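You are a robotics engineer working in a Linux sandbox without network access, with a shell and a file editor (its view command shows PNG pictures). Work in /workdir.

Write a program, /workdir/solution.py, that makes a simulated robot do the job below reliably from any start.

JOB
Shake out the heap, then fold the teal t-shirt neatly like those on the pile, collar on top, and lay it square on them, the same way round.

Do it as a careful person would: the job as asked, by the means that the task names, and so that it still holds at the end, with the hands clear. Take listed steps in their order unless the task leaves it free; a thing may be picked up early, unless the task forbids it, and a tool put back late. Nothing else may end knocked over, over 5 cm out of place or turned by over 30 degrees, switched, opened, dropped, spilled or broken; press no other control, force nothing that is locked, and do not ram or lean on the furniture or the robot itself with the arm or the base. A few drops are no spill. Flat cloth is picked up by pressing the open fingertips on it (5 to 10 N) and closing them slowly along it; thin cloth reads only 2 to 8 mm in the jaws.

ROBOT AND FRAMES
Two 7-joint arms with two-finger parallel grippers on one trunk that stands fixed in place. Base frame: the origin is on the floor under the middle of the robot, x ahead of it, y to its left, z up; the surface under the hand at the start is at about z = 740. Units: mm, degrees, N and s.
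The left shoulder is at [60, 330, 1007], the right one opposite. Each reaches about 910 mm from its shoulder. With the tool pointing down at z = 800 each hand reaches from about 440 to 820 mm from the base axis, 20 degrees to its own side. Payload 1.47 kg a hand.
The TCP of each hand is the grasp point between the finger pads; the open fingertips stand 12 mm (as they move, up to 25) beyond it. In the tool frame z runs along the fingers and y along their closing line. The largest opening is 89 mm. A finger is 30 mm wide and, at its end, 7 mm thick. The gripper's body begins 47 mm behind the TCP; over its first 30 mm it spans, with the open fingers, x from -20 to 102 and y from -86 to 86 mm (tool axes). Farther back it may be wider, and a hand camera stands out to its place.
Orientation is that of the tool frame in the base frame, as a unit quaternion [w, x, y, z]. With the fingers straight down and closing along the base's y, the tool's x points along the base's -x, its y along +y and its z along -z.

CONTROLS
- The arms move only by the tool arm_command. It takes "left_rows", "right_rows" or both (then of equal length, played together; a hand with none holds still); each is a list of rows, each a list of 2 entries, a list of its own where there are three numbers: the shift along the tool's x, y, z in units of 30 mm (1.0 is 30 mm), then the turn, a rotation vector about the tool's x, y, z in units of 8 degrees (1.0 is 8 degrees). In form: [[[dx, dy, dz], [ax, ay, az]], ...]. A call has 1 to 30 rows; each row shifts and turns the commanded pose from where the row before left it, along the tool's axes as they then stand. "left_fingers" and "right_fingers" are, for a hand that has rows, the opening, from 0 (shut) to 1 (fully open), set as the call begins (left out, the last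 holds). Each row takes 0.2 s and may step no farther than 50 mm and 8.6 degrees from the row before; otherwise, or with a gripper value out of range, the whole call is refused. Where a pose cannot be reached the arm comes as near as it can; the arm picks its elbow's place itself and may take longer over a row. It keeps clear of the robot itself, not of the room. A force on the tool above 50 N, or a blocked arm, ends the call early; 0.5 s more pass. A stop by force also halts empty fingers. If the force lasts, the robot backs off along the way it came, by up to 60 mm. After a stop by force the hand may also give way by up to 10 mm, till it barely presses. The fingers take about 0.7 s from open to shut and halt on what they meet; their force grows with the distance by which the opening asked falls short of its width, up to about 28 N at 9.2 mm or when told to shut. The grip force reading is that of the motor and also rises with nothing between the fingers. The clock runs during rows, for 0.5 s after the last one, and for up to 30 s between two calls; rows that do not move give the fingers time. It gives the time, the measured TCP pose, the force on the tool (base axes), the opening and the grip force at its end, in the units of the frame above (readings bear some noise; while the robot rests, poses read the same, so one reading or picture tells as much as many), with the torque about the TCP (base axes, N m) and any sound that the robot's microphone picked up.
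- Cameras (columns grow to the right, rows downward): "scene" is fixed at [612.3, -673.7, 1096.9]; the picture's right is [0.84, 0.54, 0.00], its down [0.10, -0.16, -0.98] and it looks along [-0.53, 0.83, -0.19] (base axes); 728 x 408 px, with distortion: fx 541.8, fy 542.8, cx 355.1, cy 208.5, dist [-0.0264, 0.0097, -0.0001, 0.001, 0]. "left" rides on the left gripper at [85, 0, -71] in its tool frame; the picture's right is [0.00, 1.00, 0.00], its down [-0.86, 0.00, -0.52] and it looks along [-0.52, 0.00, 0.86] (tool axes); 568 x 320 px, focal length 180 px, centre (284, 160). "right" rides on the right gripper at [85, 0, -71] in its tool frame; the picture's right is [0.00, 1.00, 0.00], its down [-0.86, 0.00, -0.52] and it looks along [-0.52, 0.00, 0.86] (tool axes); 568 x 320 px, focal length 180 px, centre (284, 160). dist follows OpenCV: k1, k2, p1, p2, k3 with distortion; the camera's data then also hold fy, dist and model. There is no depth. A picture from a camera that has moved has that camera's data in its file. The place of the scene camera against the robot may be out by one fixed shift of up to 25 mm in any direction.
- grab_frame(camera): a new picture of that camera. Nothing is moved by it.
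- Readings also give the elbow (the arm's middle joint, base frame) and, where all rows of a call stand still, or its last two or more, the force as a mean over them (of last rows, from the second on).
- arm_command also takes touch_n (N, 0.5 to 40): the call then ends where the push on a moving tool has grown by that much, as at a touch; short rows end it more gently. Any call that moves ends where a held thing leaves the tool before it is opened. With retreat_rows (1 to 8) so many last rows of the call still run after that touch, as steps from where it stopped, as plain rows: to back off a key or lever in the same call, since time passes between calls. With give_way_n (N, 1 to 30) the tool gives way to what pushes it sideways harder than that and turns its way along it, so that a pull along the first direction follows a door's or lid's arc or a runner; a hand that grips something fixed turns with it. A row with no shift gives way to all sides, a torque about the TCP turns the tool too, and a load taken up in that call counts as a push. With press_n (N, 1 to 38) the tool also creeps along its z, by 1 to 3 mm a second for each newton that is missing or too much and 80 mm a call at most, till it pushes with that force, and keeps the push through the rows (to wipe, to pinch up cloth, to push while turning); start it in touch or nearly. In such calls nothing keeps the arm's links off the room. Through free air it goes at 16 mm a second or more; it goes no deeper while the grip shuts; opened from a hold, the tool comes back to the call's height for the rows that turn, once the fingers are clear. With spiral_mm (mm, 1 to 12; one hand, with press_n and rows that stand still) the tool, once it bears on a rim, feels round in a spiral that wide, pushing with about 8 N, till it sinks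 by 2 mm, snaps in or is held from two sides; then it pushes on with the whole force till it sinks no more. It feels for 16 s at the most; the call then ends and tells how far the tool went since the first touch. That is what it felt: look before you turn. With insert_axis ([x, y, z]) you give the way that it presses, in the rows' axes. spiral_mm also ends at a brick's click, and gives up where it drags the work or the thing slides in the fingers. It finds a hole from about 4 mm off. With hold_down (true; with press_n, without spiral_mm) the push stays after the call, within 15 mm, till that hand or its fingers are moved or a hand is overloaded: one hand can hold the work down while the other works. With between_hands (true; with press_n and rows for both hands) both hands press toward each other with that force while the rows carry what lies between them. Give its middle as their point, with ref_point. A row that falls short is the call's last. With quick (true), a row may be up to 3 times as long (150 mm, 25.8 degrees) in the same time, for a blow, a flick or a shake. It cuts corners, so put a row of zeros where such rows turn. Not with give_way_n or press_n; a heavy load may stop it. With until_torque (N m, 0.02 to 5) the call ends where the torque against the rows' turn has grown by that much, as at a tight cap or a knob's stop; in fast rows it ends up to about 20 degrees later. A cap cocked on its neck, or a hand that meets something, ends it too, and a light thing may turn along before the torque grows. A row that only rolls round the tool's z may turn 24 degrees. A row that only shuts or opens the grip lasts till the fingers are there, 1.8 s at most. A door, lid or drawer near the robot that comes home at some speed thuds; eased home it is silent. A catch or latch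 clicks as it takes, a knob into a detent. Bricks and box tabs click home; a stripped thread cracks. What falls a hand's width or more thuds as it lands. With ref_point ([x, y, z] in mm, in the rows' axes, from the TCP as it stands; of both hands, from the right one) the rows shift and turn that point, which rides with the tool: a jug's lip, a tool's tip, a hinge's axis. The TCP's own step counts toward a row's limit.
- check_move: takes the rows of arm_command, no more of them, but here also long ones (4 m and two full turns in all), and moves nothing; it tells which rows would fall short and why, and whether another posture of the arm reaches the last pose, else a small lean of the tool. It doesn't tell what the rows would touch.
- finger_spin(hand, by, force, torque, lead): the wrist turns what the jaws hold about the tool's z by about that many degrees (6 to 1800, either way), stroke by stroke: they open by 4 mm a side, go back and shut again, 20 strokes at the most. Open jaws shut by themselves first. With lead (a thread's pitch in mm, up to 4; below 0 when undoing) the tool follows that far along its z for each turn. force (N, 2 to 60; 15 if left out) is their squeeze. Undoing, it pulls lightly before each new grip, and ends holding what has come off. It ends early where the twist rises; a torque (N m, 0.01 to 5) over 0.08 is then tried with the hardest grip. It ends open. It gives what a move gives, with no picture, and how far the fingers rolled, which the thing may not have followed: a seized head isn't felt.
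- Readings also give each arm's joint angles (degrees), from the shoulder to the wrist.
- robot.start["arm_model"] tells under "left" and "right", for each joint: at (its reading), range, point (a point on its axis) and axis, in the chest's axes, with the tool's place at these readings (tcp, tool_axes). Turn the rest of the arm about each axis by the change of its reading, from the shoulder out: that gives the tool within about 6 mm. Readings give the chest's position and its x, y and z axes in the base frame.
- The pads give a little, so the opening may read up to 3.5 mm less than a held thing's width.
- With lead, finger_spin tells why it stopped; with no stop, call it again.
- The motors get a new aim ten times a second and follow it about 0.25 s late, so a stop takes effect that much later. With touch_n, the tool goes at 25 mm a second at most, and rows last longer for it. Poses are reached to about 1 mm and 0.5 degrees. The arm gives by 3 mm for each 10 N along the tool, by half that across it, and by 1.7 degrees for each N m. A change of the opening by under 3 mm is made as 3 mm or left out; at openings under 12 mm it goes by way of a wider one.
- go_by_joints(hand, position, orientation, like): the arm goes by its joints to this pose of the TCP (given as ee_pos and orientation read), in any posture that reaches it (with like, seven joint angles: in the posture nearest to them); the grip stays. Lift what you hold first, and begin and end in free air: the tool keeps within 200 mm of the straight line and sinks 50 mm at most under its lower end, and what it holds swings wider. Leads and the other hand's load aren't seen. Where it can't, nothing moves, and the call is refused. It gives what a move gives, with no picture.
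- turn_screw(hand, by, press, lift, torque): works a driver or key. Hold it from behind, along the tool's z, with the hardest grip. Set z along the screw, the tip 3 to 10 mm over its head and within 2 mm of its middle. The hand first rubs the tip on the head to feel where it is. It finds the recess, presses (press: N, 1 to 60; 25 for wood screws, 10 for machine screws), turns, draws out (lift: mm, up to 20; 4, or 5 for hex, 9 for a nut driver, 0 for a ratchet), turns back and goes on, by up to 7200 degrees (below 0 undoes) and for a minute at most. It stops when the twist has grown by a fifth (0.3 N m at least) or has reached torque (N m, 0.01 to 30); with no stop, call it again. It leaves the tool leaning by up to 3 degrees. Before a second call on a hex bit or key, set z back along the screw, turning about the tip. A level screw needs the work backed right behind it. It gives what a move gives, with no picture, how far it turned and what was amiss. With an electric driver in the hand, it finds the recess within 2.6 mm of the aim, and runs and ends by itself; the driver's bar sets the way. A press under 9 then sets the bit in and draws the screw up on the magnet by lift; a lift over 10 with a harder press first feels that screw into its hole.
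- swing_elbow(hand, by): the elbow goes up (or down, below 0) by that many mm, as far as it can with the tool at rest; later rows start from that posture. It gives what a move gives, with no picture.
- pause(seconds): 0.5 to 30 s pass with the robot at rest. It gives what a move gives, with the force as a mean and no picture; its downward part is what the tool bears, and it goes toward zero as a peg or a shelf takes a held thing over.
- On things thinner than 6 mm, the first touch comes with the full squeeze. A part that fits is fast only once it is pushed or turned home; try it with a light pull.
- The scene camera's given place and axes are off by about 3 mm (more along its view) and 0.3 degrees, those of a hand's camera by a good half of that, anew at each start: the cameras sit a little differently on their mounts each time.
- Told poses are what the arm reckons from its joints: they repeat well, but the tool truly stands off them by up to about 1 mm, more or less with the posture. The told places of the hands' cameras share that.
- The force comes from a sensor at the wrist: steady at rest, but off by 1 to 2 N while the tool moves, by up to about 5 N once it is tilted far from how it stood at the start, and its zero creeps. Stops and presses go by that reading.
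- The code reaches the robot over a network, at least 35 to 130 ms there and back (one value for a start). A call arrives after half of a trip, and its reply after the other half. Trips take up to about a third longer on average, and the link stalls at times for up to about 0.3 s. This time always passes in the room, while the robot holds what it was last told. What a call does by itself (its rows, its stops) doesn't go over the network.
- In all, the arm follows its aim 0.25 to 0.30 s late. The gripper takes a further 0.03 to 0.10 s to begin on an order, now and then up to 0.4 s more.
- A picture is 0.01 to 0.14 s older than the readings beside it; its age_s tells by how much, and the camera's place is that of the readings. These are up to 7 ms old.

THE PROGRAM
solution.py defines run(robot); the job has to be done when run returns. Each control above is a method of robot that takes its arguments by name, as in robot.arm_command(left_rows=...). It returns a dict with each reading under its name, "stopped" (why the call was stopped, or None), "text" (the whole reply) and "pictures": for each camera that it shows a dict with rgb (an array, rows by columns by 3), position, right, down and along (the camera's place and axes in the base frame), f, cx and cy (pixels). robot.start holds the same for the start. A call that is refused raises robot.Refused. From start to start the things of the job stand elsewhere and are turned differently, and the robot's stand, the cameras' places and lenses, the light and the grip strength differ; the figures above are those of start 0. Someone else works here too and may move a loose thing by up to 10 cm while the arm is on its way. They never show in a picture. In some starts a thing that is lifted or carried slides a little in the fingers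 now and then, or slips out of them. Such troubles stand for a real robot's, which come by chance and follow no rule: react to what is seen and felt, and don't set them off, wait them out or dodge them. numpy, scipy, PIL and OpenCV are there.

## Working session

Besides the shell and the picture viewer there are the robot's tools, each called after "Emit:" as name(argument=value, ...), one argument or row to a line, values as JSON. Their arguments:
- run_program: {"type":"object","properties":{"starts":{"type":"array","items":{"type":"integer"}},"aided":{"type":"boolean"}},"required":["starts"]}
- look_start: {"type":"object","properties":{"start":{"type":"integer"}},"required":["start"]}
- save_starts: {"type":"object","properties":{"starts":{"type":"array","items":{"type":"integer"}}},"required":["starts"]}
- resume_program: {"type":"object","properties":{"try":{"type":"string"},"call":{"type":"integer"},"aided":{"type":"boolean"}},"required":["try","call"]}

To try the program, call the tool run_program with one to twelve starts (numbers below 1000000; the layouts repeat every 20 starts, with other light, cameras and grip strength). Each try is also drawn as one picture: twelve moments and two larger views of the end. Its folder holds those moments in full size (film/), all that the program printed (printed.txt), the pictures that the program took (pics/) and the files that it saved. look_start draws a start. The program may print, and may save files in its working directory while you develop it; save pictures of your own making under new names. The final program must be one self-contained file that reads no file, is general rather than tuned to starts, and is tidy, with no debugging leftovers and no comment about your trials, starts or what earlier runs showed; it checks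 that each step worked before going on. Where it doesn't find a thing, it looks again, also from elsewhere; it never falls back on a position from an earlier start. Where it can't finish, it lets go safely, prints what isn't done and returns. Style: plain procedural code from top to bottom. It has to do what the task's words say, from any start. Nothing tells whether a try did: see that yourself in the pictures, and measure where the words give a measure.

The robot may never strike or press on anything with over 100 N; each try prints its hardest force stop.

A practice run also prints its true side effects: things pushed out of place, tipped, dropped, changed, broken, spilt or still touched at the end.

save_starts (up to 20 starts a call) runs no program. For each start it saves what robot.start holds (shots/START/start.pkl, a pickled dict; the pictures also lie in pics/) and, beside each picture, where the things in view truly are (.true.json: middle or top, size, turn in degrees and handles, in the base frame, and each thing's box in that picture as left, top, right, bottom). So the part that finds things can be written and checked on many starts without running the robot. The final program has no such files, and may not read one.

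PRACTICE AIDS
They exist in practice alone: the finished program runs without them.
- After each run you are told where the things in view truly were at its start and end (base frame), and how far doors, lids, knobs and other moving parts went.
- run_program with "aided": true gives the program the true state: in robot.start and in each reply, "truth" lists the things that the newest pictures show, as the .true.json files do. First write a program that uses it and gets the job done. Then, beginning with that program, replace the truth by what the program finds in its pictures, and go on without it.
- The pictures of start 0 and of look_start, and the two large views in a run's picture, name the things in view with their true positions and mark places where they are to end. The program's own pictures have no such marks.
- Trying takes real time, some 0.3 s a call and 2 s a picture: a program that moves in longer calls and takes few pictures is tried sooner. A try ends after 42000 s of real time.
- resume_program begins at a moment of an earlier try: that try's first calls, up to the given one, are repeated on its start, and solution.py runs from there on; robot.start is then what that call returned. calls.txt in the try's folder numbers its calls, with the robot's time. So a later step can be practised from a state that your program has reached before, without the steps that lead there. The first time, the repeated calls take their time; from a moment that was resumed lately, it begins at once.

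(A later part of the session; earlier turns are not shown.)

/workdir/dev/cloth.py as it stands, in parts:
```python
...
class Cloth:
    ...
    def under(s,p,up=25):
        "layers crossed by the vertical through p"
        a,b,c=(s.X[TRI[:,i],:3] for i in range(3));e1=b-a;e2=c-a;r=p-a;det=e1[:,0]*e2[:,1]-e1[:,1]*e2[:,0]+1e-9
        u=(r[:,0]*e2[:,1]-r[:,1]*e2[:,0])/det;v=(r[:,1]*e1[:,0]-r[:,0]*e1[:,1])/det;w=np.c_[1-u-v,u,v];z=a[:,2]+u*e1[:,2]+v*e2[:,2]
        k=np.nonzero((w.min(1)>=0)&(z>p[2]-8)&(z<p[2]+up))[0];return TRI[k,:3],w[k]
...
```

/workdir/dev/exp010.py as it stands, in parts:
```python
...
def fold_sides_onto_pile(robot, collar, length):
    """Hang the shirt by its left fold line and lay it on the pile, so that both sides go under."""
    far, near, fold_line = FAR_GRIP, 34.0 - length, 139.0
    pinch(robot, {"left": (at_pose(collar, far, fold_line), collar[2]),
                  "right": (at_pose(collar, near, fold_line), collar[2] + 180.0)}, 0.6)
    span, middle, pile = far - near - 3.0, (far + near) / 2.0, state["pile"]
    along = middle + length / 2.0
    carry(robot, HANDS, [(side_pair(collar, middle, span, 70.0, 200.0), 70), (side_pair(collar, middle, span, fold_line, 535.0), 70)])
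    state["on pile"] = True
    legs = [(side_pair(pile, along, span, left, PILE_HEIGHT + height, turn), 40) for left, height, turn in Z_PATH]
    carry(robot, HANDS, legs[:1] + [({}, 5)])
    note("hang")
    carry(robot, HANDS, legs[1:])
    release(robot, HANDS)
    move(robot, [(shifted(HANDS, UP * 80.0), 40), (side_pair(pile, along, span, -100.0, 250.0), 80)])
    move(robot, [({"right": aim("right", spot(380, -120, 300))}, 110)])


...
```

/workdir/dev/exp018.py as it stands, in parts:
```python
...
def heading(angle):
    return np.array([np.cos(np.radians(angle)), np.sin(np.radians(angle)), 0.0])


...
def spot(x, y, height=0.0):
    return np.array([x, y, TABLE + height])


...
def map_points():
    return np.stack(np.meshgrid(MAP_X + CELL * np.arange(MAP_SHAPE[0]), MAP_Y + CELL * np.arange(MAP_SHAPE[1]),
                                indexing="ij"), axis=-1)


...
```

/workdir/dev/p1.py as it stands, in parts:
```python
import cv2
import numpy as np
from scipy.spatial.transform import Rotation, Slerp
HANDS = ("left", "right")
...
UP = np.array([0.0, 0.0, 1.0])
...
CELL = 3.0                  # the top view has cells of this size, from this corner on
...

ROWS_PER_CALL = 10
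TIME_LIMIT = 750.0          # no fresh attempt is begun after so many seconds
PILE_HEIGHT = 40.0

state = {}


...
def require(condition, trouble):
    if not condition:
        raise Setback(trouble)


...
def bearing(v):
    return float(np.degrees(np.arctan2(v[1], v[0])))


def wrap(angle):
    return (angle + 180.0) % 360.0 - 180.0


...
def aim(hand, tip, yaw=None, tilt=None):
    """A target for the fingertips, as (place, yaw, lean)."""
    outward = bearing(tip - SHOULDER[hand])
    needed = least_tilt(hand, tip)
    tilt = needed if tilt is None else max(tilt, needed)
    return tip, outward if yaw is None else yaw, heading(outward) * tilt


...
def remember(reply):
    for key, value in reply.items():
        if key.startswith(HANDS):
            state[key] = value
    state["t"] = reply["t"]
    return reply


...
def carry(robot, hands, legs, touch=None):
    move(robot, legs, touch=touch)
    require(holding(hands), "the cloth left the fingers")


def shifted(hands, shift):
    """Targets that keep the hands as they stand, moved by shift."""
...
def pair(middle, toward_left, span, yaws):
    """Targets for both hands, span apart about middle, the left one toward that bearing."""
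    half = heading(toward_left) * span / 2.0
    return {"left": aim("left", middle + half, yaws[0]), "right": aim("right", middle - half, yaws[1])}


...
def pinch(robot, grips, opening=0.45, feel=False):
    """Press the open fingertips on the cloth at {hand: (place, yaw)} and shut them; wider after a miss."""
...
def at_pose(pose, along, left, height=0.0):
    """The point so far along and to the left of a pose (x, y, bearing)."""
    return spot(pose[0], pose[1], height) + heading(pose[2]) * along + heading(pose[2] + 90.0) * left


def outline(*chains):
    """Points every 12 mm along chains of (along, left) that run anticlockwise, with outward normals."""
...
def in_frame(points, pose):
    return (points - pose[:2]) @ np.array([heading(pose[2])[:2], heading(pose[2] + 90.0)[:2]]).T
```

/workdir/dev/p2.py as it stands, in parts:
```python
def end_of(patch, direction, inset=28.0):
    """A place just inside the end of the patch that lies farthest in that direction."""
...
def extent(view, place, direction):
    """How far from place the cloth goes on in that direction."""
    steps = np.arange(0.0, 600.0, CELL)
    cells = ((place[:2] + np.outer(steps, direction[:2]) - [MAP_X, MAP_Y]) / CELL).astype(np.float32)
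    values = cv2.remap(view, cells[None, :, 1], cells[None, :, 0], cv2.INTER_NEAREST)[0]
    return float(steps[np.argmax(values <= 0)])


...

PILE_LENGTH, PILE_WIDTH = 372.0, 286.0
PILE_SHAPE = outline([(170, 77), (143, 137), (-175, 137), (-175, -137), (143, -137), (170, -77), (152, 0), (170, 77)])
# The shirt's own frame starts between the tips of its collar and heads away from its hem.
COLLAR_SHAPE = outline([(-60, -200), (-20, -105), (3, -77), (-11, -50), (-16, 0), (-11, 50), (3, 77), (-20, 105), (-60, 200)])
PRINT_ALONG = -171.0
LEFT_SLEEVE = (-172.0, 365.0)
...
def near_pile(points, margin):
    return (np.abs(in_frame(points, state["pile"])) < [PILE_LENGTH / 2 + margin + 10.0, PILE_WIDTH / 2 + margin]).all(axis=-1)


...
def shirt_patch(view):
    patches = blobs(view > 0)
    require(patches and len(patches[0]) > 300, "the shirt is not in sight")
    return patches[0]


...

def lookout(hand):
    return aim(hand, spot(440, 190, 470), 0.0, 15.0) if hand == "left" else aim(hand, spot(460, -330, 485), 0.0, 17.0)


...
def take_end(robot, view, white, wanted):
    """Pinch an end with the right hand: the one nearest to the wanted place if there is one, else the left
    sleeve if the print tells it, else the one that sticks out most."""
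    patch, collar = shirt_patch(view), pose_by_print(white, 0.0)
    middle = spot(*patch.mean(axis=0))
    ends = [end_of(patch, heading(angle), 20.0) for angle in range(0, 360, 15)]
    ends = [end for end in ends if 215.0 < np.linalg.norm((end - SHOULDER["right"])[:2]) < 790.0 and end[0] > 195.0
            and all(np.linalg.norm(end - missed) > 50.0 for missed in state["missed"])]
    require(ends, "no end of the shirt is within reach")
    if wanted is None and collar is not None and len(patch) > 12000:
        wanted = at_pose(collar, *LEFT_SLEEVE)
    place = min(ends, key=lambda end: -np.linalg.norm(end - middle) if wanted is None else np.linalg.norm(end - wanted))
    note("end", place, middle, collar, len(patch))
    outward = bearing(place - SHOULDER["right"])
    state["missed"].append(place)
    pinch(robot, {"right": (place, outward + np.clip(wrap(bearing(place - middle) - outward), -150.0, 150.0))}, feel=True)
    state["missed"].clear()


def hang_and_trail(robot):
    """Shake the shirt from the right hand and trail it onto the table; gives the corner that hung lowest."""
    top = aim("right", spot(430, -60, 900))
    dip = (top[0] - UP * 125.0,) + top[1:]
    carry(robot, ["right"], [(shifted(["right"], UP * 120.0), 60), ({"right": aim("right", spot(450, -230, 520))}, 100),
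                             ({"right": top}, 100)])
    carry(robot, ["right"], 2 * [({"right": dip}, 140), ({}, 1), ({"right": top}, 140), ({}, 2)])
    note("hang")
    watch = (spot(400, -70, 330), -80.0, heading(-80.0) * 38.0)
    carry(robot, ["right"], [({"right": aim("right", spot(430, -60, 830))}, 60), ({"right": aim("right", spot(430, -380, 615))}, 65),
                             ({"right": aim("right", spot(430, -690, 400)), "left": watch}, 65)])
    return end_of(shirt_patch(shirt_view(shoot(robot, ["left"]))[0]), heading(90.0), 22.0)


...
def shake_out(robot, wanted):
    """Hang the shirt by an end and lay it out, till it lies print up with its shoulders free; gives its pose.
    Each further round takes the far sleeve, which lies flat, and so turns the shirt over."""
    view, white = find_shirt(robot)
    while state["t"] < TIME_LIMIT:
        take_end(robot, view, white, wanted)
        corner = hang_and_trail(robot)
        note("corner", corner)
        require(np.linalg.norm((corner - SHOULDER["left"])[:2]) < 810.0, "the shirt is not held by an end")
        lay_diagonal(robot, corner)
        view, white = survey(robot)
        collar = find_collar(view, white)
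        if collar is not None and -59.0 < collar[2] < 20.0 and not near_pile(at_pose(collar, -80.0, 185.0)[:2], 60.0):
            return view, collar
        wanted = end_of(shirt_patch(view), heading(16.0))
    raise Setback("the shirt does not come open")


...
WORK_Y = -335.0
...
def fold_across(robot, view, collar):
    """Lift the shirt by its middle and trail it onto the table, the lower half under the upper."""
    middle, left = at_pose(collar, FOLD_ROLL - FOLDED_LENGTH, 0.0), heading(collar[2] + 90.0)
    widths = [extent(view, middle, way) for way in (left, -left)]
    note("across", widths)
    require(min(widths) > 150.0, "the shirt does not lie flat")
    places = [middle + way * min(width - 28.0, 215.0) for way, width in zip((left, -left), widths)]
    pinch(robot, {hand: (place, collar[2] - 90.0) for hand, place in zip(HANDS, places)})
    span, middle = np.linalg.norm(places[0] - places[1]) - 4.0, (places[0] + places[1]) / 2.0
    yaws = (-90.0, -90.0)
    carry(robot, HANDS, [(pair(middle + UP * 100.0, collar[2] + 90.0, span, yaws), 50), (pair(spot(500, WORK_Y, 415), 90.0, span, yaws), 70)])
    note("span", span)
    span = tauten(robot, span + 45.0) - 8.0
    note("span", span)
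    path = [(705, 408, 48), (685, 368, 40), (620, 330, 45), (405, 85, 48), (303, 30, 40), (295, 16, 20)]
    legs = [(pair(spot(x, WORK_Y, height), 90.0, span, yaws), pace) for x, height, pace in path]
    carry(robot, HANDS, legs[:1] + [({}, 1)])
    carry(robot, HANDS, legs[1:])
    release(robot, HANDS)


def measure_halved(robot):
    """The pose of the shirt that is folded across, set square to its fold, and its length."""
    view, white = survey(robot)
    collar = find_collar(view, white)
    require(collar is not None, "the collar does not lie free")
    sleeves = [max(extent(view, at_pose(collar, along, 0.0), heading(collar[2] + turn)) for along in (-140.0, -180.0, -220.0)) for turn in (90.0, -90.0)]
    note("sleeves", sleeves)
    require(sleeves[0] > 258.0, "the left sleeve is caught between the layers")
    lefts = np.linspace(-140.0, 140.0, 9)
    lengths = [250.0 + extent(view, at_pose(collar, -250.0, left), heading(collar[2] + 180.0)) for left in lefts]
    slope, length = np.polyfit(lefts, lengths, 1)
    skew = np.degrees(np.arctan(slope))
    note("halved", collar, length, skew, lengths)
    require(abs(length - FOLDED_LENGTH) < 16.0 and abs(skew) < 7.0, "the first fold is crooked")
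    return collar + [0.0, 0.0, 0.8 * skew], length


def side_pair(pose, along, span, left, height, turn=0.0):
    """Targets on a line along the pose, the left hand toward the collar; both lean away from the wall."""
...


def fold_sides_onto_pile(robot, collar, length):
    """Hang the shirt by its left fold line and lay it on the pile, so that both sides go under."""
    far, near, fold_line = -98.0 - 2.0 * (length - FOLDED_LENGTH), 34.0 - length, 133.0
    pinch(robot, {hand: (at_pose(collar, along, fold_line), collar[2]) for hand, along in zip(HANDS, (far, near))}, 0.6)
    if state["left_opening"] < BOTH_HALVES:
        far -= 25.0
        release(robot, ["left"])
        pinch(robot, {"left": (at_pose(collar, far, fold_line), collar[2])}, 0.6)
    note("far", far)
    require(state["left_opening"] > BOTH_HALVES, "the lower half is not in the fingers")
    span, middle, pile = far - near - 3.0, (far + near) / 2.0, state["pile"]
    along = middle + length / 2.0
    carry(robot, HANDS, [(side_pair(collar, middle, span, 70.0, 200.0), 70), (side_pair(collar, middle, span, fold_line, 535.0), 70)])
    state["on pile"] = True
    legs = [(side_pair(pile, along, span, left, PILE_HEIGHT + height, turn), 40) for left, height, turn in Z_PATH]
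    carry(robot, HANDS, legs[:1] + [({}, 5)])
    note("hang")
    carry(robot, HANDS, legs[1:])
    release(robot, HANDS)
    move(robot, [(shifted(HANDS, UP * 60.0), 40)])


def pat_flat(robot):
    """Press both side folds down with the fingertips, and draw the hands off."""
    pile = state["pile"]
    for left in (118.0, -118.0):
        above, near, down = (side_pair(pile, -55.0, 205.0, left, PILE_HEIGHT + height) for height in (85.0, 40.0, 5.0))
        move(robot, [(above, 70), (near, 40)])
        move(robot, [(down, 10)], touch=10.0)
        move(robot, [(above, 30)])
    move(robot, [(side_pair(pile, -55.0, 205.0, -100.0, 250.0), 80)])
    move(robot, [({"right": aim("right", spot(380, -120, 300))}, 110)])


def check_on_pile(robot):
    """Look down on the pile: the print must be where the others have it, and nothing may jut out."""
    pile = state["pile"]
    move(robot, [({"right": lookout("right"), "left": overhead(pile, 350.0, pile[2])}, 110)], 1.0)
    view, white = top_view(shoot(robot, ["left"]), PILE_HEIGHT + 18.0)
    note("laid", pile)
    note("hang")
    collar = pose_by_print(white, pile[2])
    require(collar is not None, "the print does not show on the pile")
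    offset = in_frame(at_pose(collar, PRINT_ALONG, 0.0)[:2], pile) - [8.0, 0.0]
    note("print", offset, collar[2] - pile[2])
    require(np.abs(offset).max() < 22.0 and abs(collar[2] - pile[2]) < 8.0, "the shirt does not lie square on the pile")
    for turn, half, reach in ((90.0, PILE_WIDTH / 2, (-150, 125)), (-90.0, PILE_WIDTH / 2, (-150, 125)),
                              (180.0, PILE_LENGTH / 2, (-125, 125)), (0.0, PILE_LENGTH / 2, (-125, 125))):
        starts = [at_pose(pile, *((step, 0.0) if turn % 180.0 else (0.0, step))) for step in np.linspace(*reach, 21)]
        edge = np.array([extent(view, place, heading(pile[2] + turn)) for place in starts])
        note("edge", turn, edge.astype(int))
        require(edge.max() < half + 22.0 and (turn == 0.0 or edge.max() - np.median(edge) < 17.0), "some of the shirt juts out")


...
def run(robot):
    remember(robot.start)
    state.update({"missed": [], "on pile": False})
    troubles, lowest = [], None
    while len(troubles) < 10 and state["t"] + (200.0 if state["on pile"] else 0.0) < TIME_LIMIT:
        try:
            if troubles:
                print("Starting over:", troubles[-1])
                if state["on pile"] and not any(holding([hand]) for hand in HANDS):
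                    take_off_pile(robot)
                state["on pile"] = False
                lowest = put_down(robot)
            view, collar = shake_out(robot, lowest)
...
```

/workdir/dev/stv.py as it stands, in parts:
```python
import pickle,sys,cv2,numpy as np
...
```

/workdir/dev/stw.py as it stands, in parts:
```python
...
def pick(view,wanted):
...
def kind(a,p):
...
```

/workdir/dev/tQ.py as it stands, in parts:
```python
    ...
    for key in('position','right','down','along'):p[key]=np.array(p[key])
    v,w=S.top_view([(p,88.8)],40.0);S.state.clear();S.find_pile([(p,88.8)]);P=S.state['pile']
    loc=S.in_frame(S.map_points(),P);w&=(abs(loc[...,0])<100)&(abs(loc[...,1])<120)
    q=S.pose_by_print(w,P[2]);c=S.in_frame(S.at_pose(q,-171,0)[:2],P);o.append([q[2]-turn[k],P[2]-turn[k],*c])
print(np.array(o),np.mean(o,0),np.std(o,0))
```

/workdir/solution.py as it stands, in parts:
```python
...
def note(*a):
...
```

View /workdir/v/a.png

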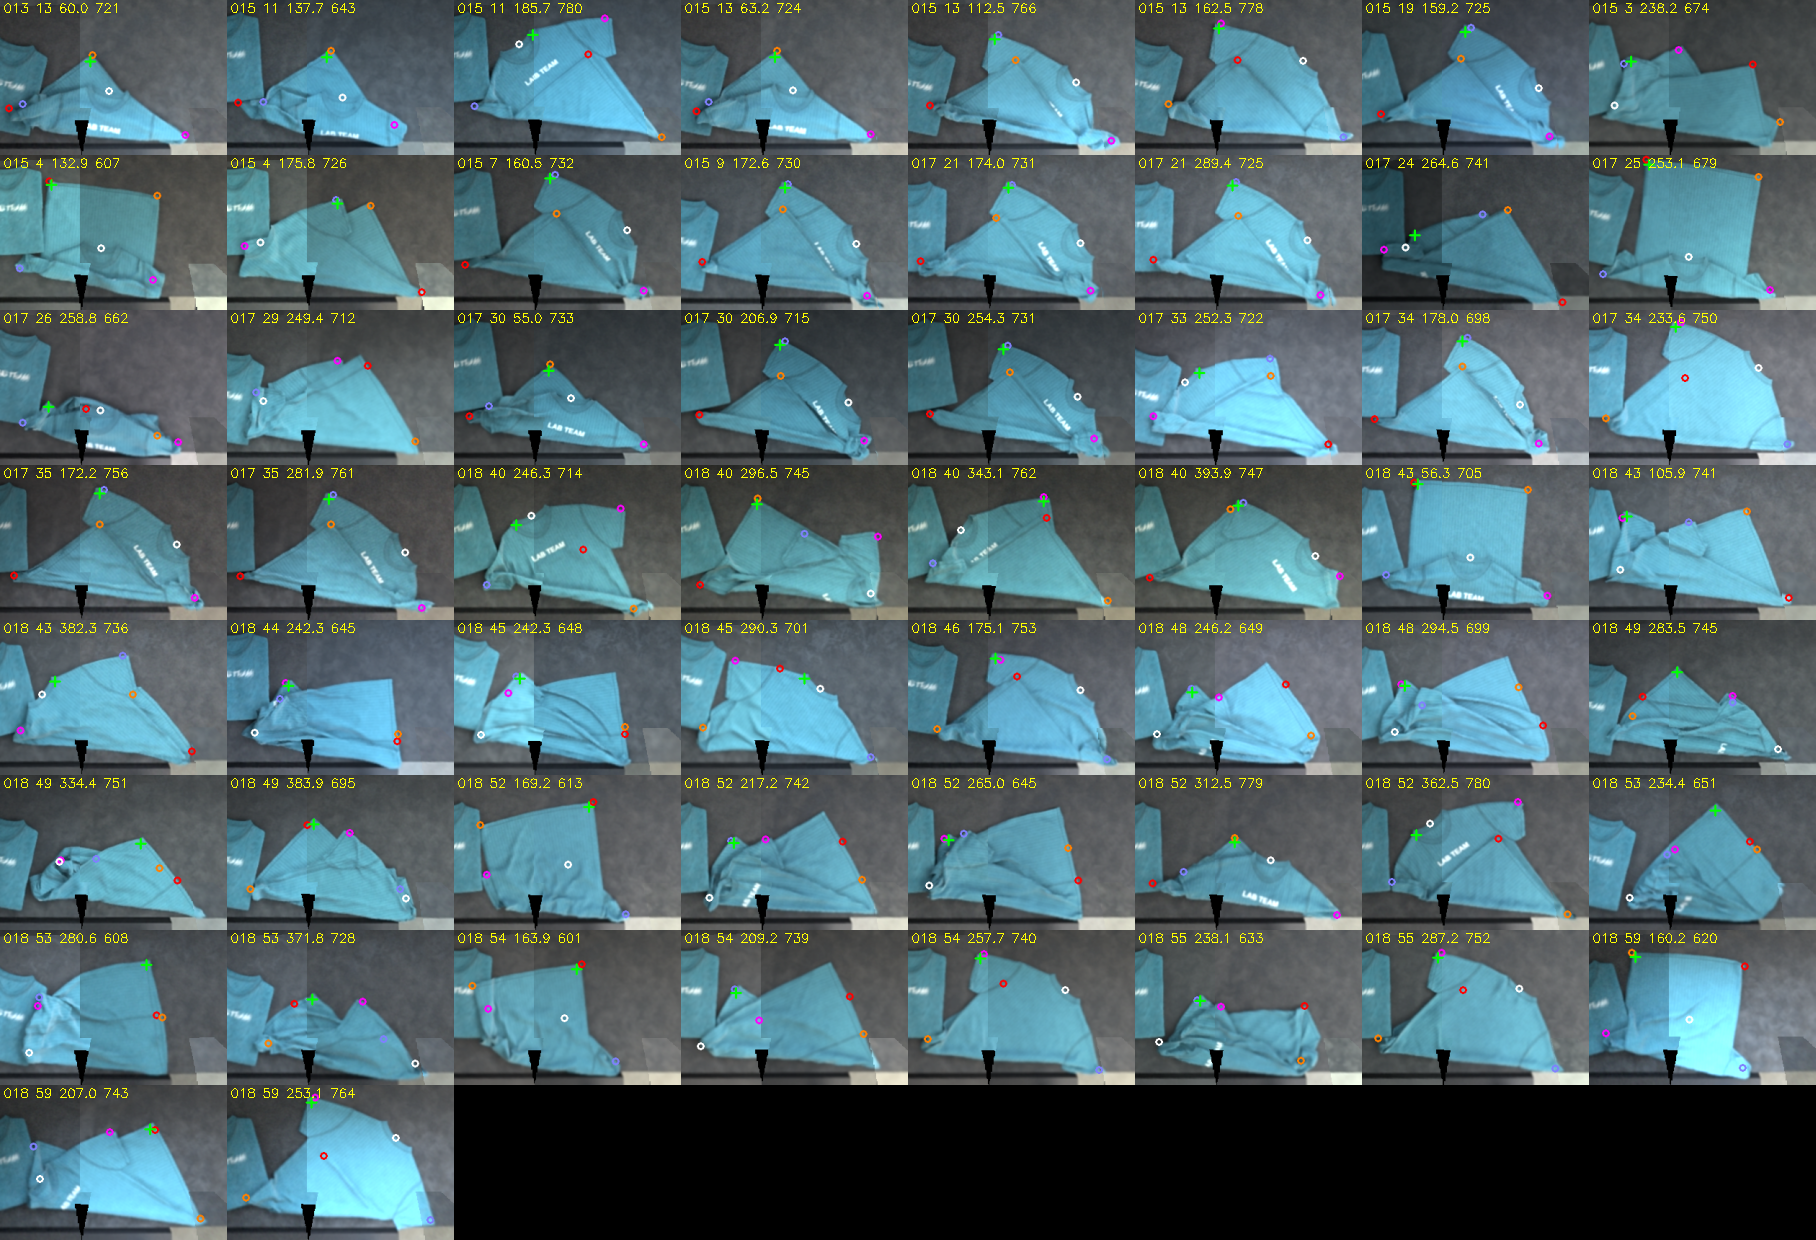

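```bash
cd /workdir/dev; cat > stx.py <<'E'
exec(open('stw.py').read().split("print('now'")[0])
def free_corner(view):
    cloth=cv2.GaussianBlur((view>0).astype(np.float32),(0,0),SG/3);bare=cv2.GaussianBlur((view<0).astype(np.float32),(0,0),SG/3)
    corners=S.map_points()[(view>0)&((bare-cloth>TH) if MODE else (bare>.5+TH/2))]
    corners = corners[corners[:, 0] > XM]
    return S.spot(*corners[np.argmax(corners @ S.heading(HD)[:2])]) if len(corners) else None
HD=35;XM=440
for MODE in (0,1):
 for SG in (24,30,36,45):
  for TH in (.22,.26,.3,.34):
    r=[kind(a,pick(a['view'],free_corner(a['view']))) for a in B]
    print(MODE,SG,TH,r.count('S'),r.count('H'),r.count('-'),''.join(r))
E
python3 stx.py
```

```text
0 24 0.22 30 15 13 HH-HSSSSHSSSSSHH--HSS-SSSS-HSSHS-SS-SSS--HHSSH----HSSSSHHS
0 24 0.26 32 17 9 HH-HSSSSHSSSSSHH-HHSSHSSSSSHSSHS-SS-SSS--HHSSHS---HSSSSHHS
0 24 0.3 33 18 7 HHSHSSSSHSSSSSHH-HSSSHSSSSSHSSHHSSSSS-S--HHS-HS--SHSSHSHHS
0 24 0.34 24 18 16 S-SSSSS-HHS-SSHH-HSSHHSSHSSHSSHHS--SS-----H--SH---HSHHSHHS
0 30 0.22 29 16 13 HH-HSSSSHSSSSSHH--HSS-SSSS-HSSHH-SS-SSS--HHSSH----HSSSSHHS
0 30 0.26 31 17 10 HH-HSSSSHSSSSSHH-HHSSSSSSSSHSSHH-SS-SSS--HHS-HS---HSSSSHHS
0 30 0.3 33 18 7 HHSHSSSSHSSSSSHH-HHSSHSSSSSHSSHHSSSSSSS--HHS-HS---HSSSSHHS
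0 30 0.34 25 22 11 HHSSSSSHSHS-SSHH-HSSHHSSHSSHSSHHSS-SS----HH--HH--SHSHHSHHS
0 36 0.22 28 16 14 HH-HSSSSHSSSSSHH--HSS-SSSS-HSSHH-SS-SSS--HHS-H----HSSSSHHS
0 36 0.26 32 16 10 HH-HSSSSHSSSSSHH--HSSSSSSSSHSSHHSSS-SSS--HHS-HS---HSSSSHHS
0 36 0.3 33 17 8 HHSHSSSSHSSSSSHH-HHSSSSSSSSHSSHHSSSSSS---HHS-HS---HSSSSHHS
0 36 0.34 31 19 8 HHSHSSSSHHSSSSHH-HSSSHSSSSSHSSHHSSSSS----HHS-HS--SHSSHSHHS
0 45 0.22 30 16 12 HH-HSSSSHSSSSSHH--HSSSSSSS-HSSHHSSS-SSS--HHS-H----HSSSSHHS
0 45 0.26 32 16 10 HHSHSSSSHSSSSSHH--HSSSSSSSSHSSHHSSS-SS---HHS-HS---HSSSSHHS
0 45 0.3 33 17 8 HHSHSSSSHSSSSSHH-HHSSSSSSSSHSSHHSSSSSS---HHS-HS---HSSSSHHS
0 45 0.34 32 19 7 HHSHSSSSHHSSSSHH-HHSSHSSSSSHSSHHSSSSSS---HHS-HS--SHSSSSHHS
1 24 0.22 31 13 14 HH-HSSSSHSS-SS-H--HSS-SSSS-HSSHS-SSSSSS--HHSSH----HSSSSHSS
1 24 0.26 32 13 13 HH-HSSSSHSS-SS-H--HSS-SSSSSHSSHS-SS-SSS--HHSSHS---HSSSSHSS
1 24 0.3 34 14 10 HHSHSSSSHSS-SS-H--SSSHSSSSSHSSHSSSSSS-S--HHS-HS--SHSSHSHSS
1 24 0.34 25 16 17 S-SSSSS-HHS-SSHH--SSHHSSHSSHSSHSS--SS-----H--SH---HSHHSHHS
1 30 0.22 31 13 14 HH-HSSSSHSS-SS-H--HSS-SSSS-HSSHS-SSSSSS--HHSSH----HSSSSHSS
1 30 0.26 33 13 12 HH-HSSSSHSS-SS-H--HSSSSSSSSHSSHS-SS-SSS--HHSSHS---HSSSSHSS
1 30 0.3 34 15 9 HHSHSSSSHSS-SSHH--HSSHSSSSSHSSHSSSSSSSS--HHS-HS---HSSSSHSS
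1 30 0.34 26 21 11 HHSSSSSHHHS-SSHH--SSHHSSHSSHSSHSSS-SS-S--HH--HH--SHSHHSHHS
1 36 0.22 31 13 14 HH-HSSSSHSS-SS-H--HSS-SSSS-HSSHS-SSSSSS--HHSSH----HSSSSHSS
1 36 0.26 34 14 10 HH-HSSSSHSS-SSHH--HSSSSSSSSHSSHSSSS-SSS--HHSSHS---HSSSSHSS
1 36 0.3 35 14 9 HHSHSSSSHSS-SSHH--HSSSSSSSSHSSHSSSSSSSS--HHS-HS---HSSSSHSS
1 36 0.34 32 17 9 HHSHSSSSHHS-SSHH--SSSHSSSSSHSSHSSSSSS-S--HHS-HS--SHSSHSHHS
1 45 0.22 32 14 12 HH-HSSSSHSS-SSHH--HSSSSSSS-HSSHS-SSSSSS--HHSSH----HSSSSHSS
1 45 0.26 34 14 10 HHSHSSSSHSS-SSHH--HSSSSSSSSHSSHSSSS-SSS--HHS-HS---HSSSSHSS
1 45 0.3 35 14 9 HHSHSSSSHSS-SSHH--HSSSSSSSSHSSHSSSSSSSS--HHS-HS---HSSSSHSS
1 45 0.34 32 18 8 HHSHSSSSHHS-SSHH--HSSHSSSSSHSSHHSSSSSSS--HHS-HS--SHSSSSHHS
```

```bash
cd /workdir/dev; python3 - <<'E'
s=open('p1.py').read()
def rep(a,b):
    global s
    assert s.count(a)==1,(a,s.count(a))
    s=s.replace(a,b)
rep('import cv2\n','''"""Shake out the teal t-shirt, fold it and lay it on the pile.

The shirt is hung by one end and shaken, stretched between that end and the corner that hangs lowest, and laid out
print up. It is then laid flat by its shoulders, folded across, and trailed onto the pile so that both sides go under.
Each step is checked by the fingers or the hand cameras; after a setback the shirt is shaken out afresh.
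"""
import cv2
''')
rep('''ROWS_PER_CALL = 10
TIME_LIMIT = 750.0          # no fresh attempt is begun after so many seconds
PILE_HEIGHT = 40.0

state = {}
''','''ROWS_PER_CALL = 10
TIME_LIMIT = 750.0          # no fresh attempt is begun after so many seconds
MOST_SETBACKS = 10

state = {}                  # the newest readings, the pile's pose and how far the job has come
''')
open('p1.py','w').write(s)
s=open('p2.py').read()
rep('PILE_LENGTH, PILE_WIDTH = 372.0, 286.0','PILE_LENGTH, PILE_WIDTH, PILE_HEIGHT = 372.0, 286.0, 40.0')
rep('''COLLAR_SHAPE = outline([(-60, -200), (-20, -105), (3, -77), (-11, -50), (-16, 0), (-11, 50), (3, 77), (-20, 105), (-60, 200)])''',
'''COLLAR_SHAPE = outline([(-60, -200), (-20, -105), (3, -77), (-11, -50), (-16, 0),
                        (-11, 50), (3, 77), (-20, 105), (-60, 200)])''')
rep('''    return (np.abs(in_frame(points, state["pile"])) < [PILE_LENGTH / 2 + margin + 10.0, PILE_WIDTH / 2 + margin]).all(axis=-1)''',
'''    limits = [PILE_LENGTH / 2 + margin + 10.0, PILE_WIDTH / 2 + margin]
    return (np.abs(in_frame(points, state["pile"])) < limits).all(axis=-1)''')
rep('''def lookout(hand):
''','''def free_corner(view):
    """The sharp corner on the far side of the laid-out shirt, as a rule a sleeve; None if there is none."""
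    points = map_points()
    sharp = cv2.GaussianBlur(view, (0, 0), 40.0 / CELL) < -0.3
    corners = points[(view > 0) & sharp & (points[..., 0] > 440.0)]
    return spot(*corners[np.argmax(corners @ heading(35.0)[:2])]) if len(corners) else None


def lookout(hand):
    """A target from which the hand's camera sees its half of the table."""
''')
rep("wanted = end_of(shirt_patch(view), heading(16.0))","wanted = free_corner(view)")
rep('''    place = min(ends, key=lambda end: -np.linalg.norm(end - middle) if wanted is None else np.linalg.norm(end - wanted))
''','''    if wanted is None:
        place = max(ends, key=lambda end: np.linalg.norm(end - middle))
    else:
        place = min(ends, key=lambda end: np.linalg.norm(end - wanted))
''')
rep('''    pinch(robot, {"right": (place, outward + np.clip(wrap(bearing(place - middle) - outward), -150.0, 150.0))}, feel=True)
''','''    yaw = outward + np.clip(wrap(bearing(place - middle) - outward), -150.0, 150.0)
    pinch(robot, {"right": (place, yaw)}, feel=True)
''')
rep('''    carry(robot, ["right"], [(shifted(["right"], UP * 120.0), 60), ({"right": aim("right", spot(450, -230, 520))}, 100),
                             ({"right": top}, 100)])''','''    carry(robot, ["right"], [(shifted(["right"], UP * 120.0), 60),
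                             ({"right": aim("right", spot(450, -230, 520))}, 100), ({"right": top}, 100)])''')
rep('''    carry(robot, ["right"], [({"right": aim("right", spot(430, -60, 830))}, 60), ({"right": aim("right", spot(430, -380, 615))}, 65),
''','''    carry(robot, ["right"], [({"right": aim("right", spot(430, -60, 830))}, 60),
                             ({"right": aim("right", spot(430, -380, 615))}, 65),
''')
rep('''    Each further round takes the far sleeve, which lies flat, and so turns the shirt over."""''','''    Each further round takes the free sleeve, which lies flat, and so turns the shirt over."""''')
rep('''        if collar is not None and -59.0 < collar[2] < 20.0 and not near_pile(at_pose(collar, -80.0, 185.0)[:2], 60.0):''','''        if collar is not None and -59.0 < collar[2] < 20.0 and not near_pile(at_pose(collar, -80.0, 185.0)[:2], 60.0):''')
rep('''    carry(robot, HANDS, [(pair(middle + UP * 100.0, collar[2] + 90.0, span, yaws), 50), (pair(spot(500, WORK_Y, 415), 90.0, span, yaws), 70)])''',
'''    carry(robot, HANDS, [(pair(middle + UP * 100.0, collar[2] + 90.0, span, yaws), 50),
                         (pair(spot(500, WORK_Y, 415), 90.0, span, yaws), 70)])''')
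rep('''    sleeves = [max(extent(view, at_pose(collar, along, 0.0), heading(collar[2] + turn)) for along in (-140.0, -180.0, -220.0)) for turn in (90.0, -90.0)]
    note("sleeves", sleeves)
    require(sleeves[0] > 258.0,''','''    sleeve = max(extent(view, at_pose(collar, along, 0.0), heading(collar[2] + 90.0)) for along in (-140, -180, -220))
    note("sleeves", sleeve)
    require(sleeve > 255.0,''')
rep('''    pinch(robot, {hand: (at_pose(collar, along, fold_line), collar[2]) for hand, along in zip(HANDS, (far, near))}, 0.6)
''','''    pinch(robot, {"left": (at_pose(collar, far, fold_line), collar[2]),
                  "right": (at_pose(collar, near, fold_line), collar[2])}, 0.6)
''')
rep('''    carry(robot, HANDS, [(side_pair(collar, middle, span, 70.0, 200.0), 70), (side_pair(collar, middle, span, fold_line, 535.0), 70)])''',
'''    carry(robot, HANDS, [(side_pair(collar, middle, span, 70.0, 200.0), 70),
                         (side_pair(collar, middle, span, fold_line, 535.0), 70)])''')
rep('''        above, near, down = (side_pair(pile, -55.0, 205.0, left, PILE_HEIGHT + height) for height in (85.0, 40.0, 5.0))''',
'''        above, near, down = (side_pair(pile, -55.0, 205.0, left, PILE_HEIGHT + height) for height in (85, 40, 5))''')
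rep('''    require(np.abs(offset).max() < 22.0 and abs(collar[2] - pile[2]) < 8.0, "the shirt does not lie square on the pile")''',
'''    require(np.abs(offset).max() < 22.0 and abs(collar[2] - pile[2]) < 8.0, "the shirt does not lie square")''')
rep('''        require(edge.max() < half + 22.0 and (turn == 0.0 or edge.max() - np.median(edge) < 17.0), "some of the shirt juts out")''',
'''        straight = turn == 0.0 or edge.max() - np.median(edge) < 17.0
        require(straight and edge.max() < half + 22.0, "some of the shirt juts out")''')
rep('''    remember(robot.start)
    state.update({"missed": [], "on pile": False})
''','''    state.clear()
    state.update({"missed": [], "on pile": False})
    remember(robot.start)
''')
rep("len(troubles) < 10 and","len(troubles) < MOST_SETBACKS and")
open('p2.py','w').write(s)
E
cat > final.sh <<'E'
cd /workdir/dev; cat p1.py p2.py | grep -v '^ *note(' > ../solution.py
E
sh final.sh; cd ..; awk 'length>120{print FILENAME":"NR": "length}' solution.py; python3 -m pyflakes solution.py 2>&1 | head; python3 -c "import solution"; wc solution.py; grep -n "note\|DEV" solution.py
```

```text
python3.13: No module named pyflakes
  749  4642 35815 solution.py
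```

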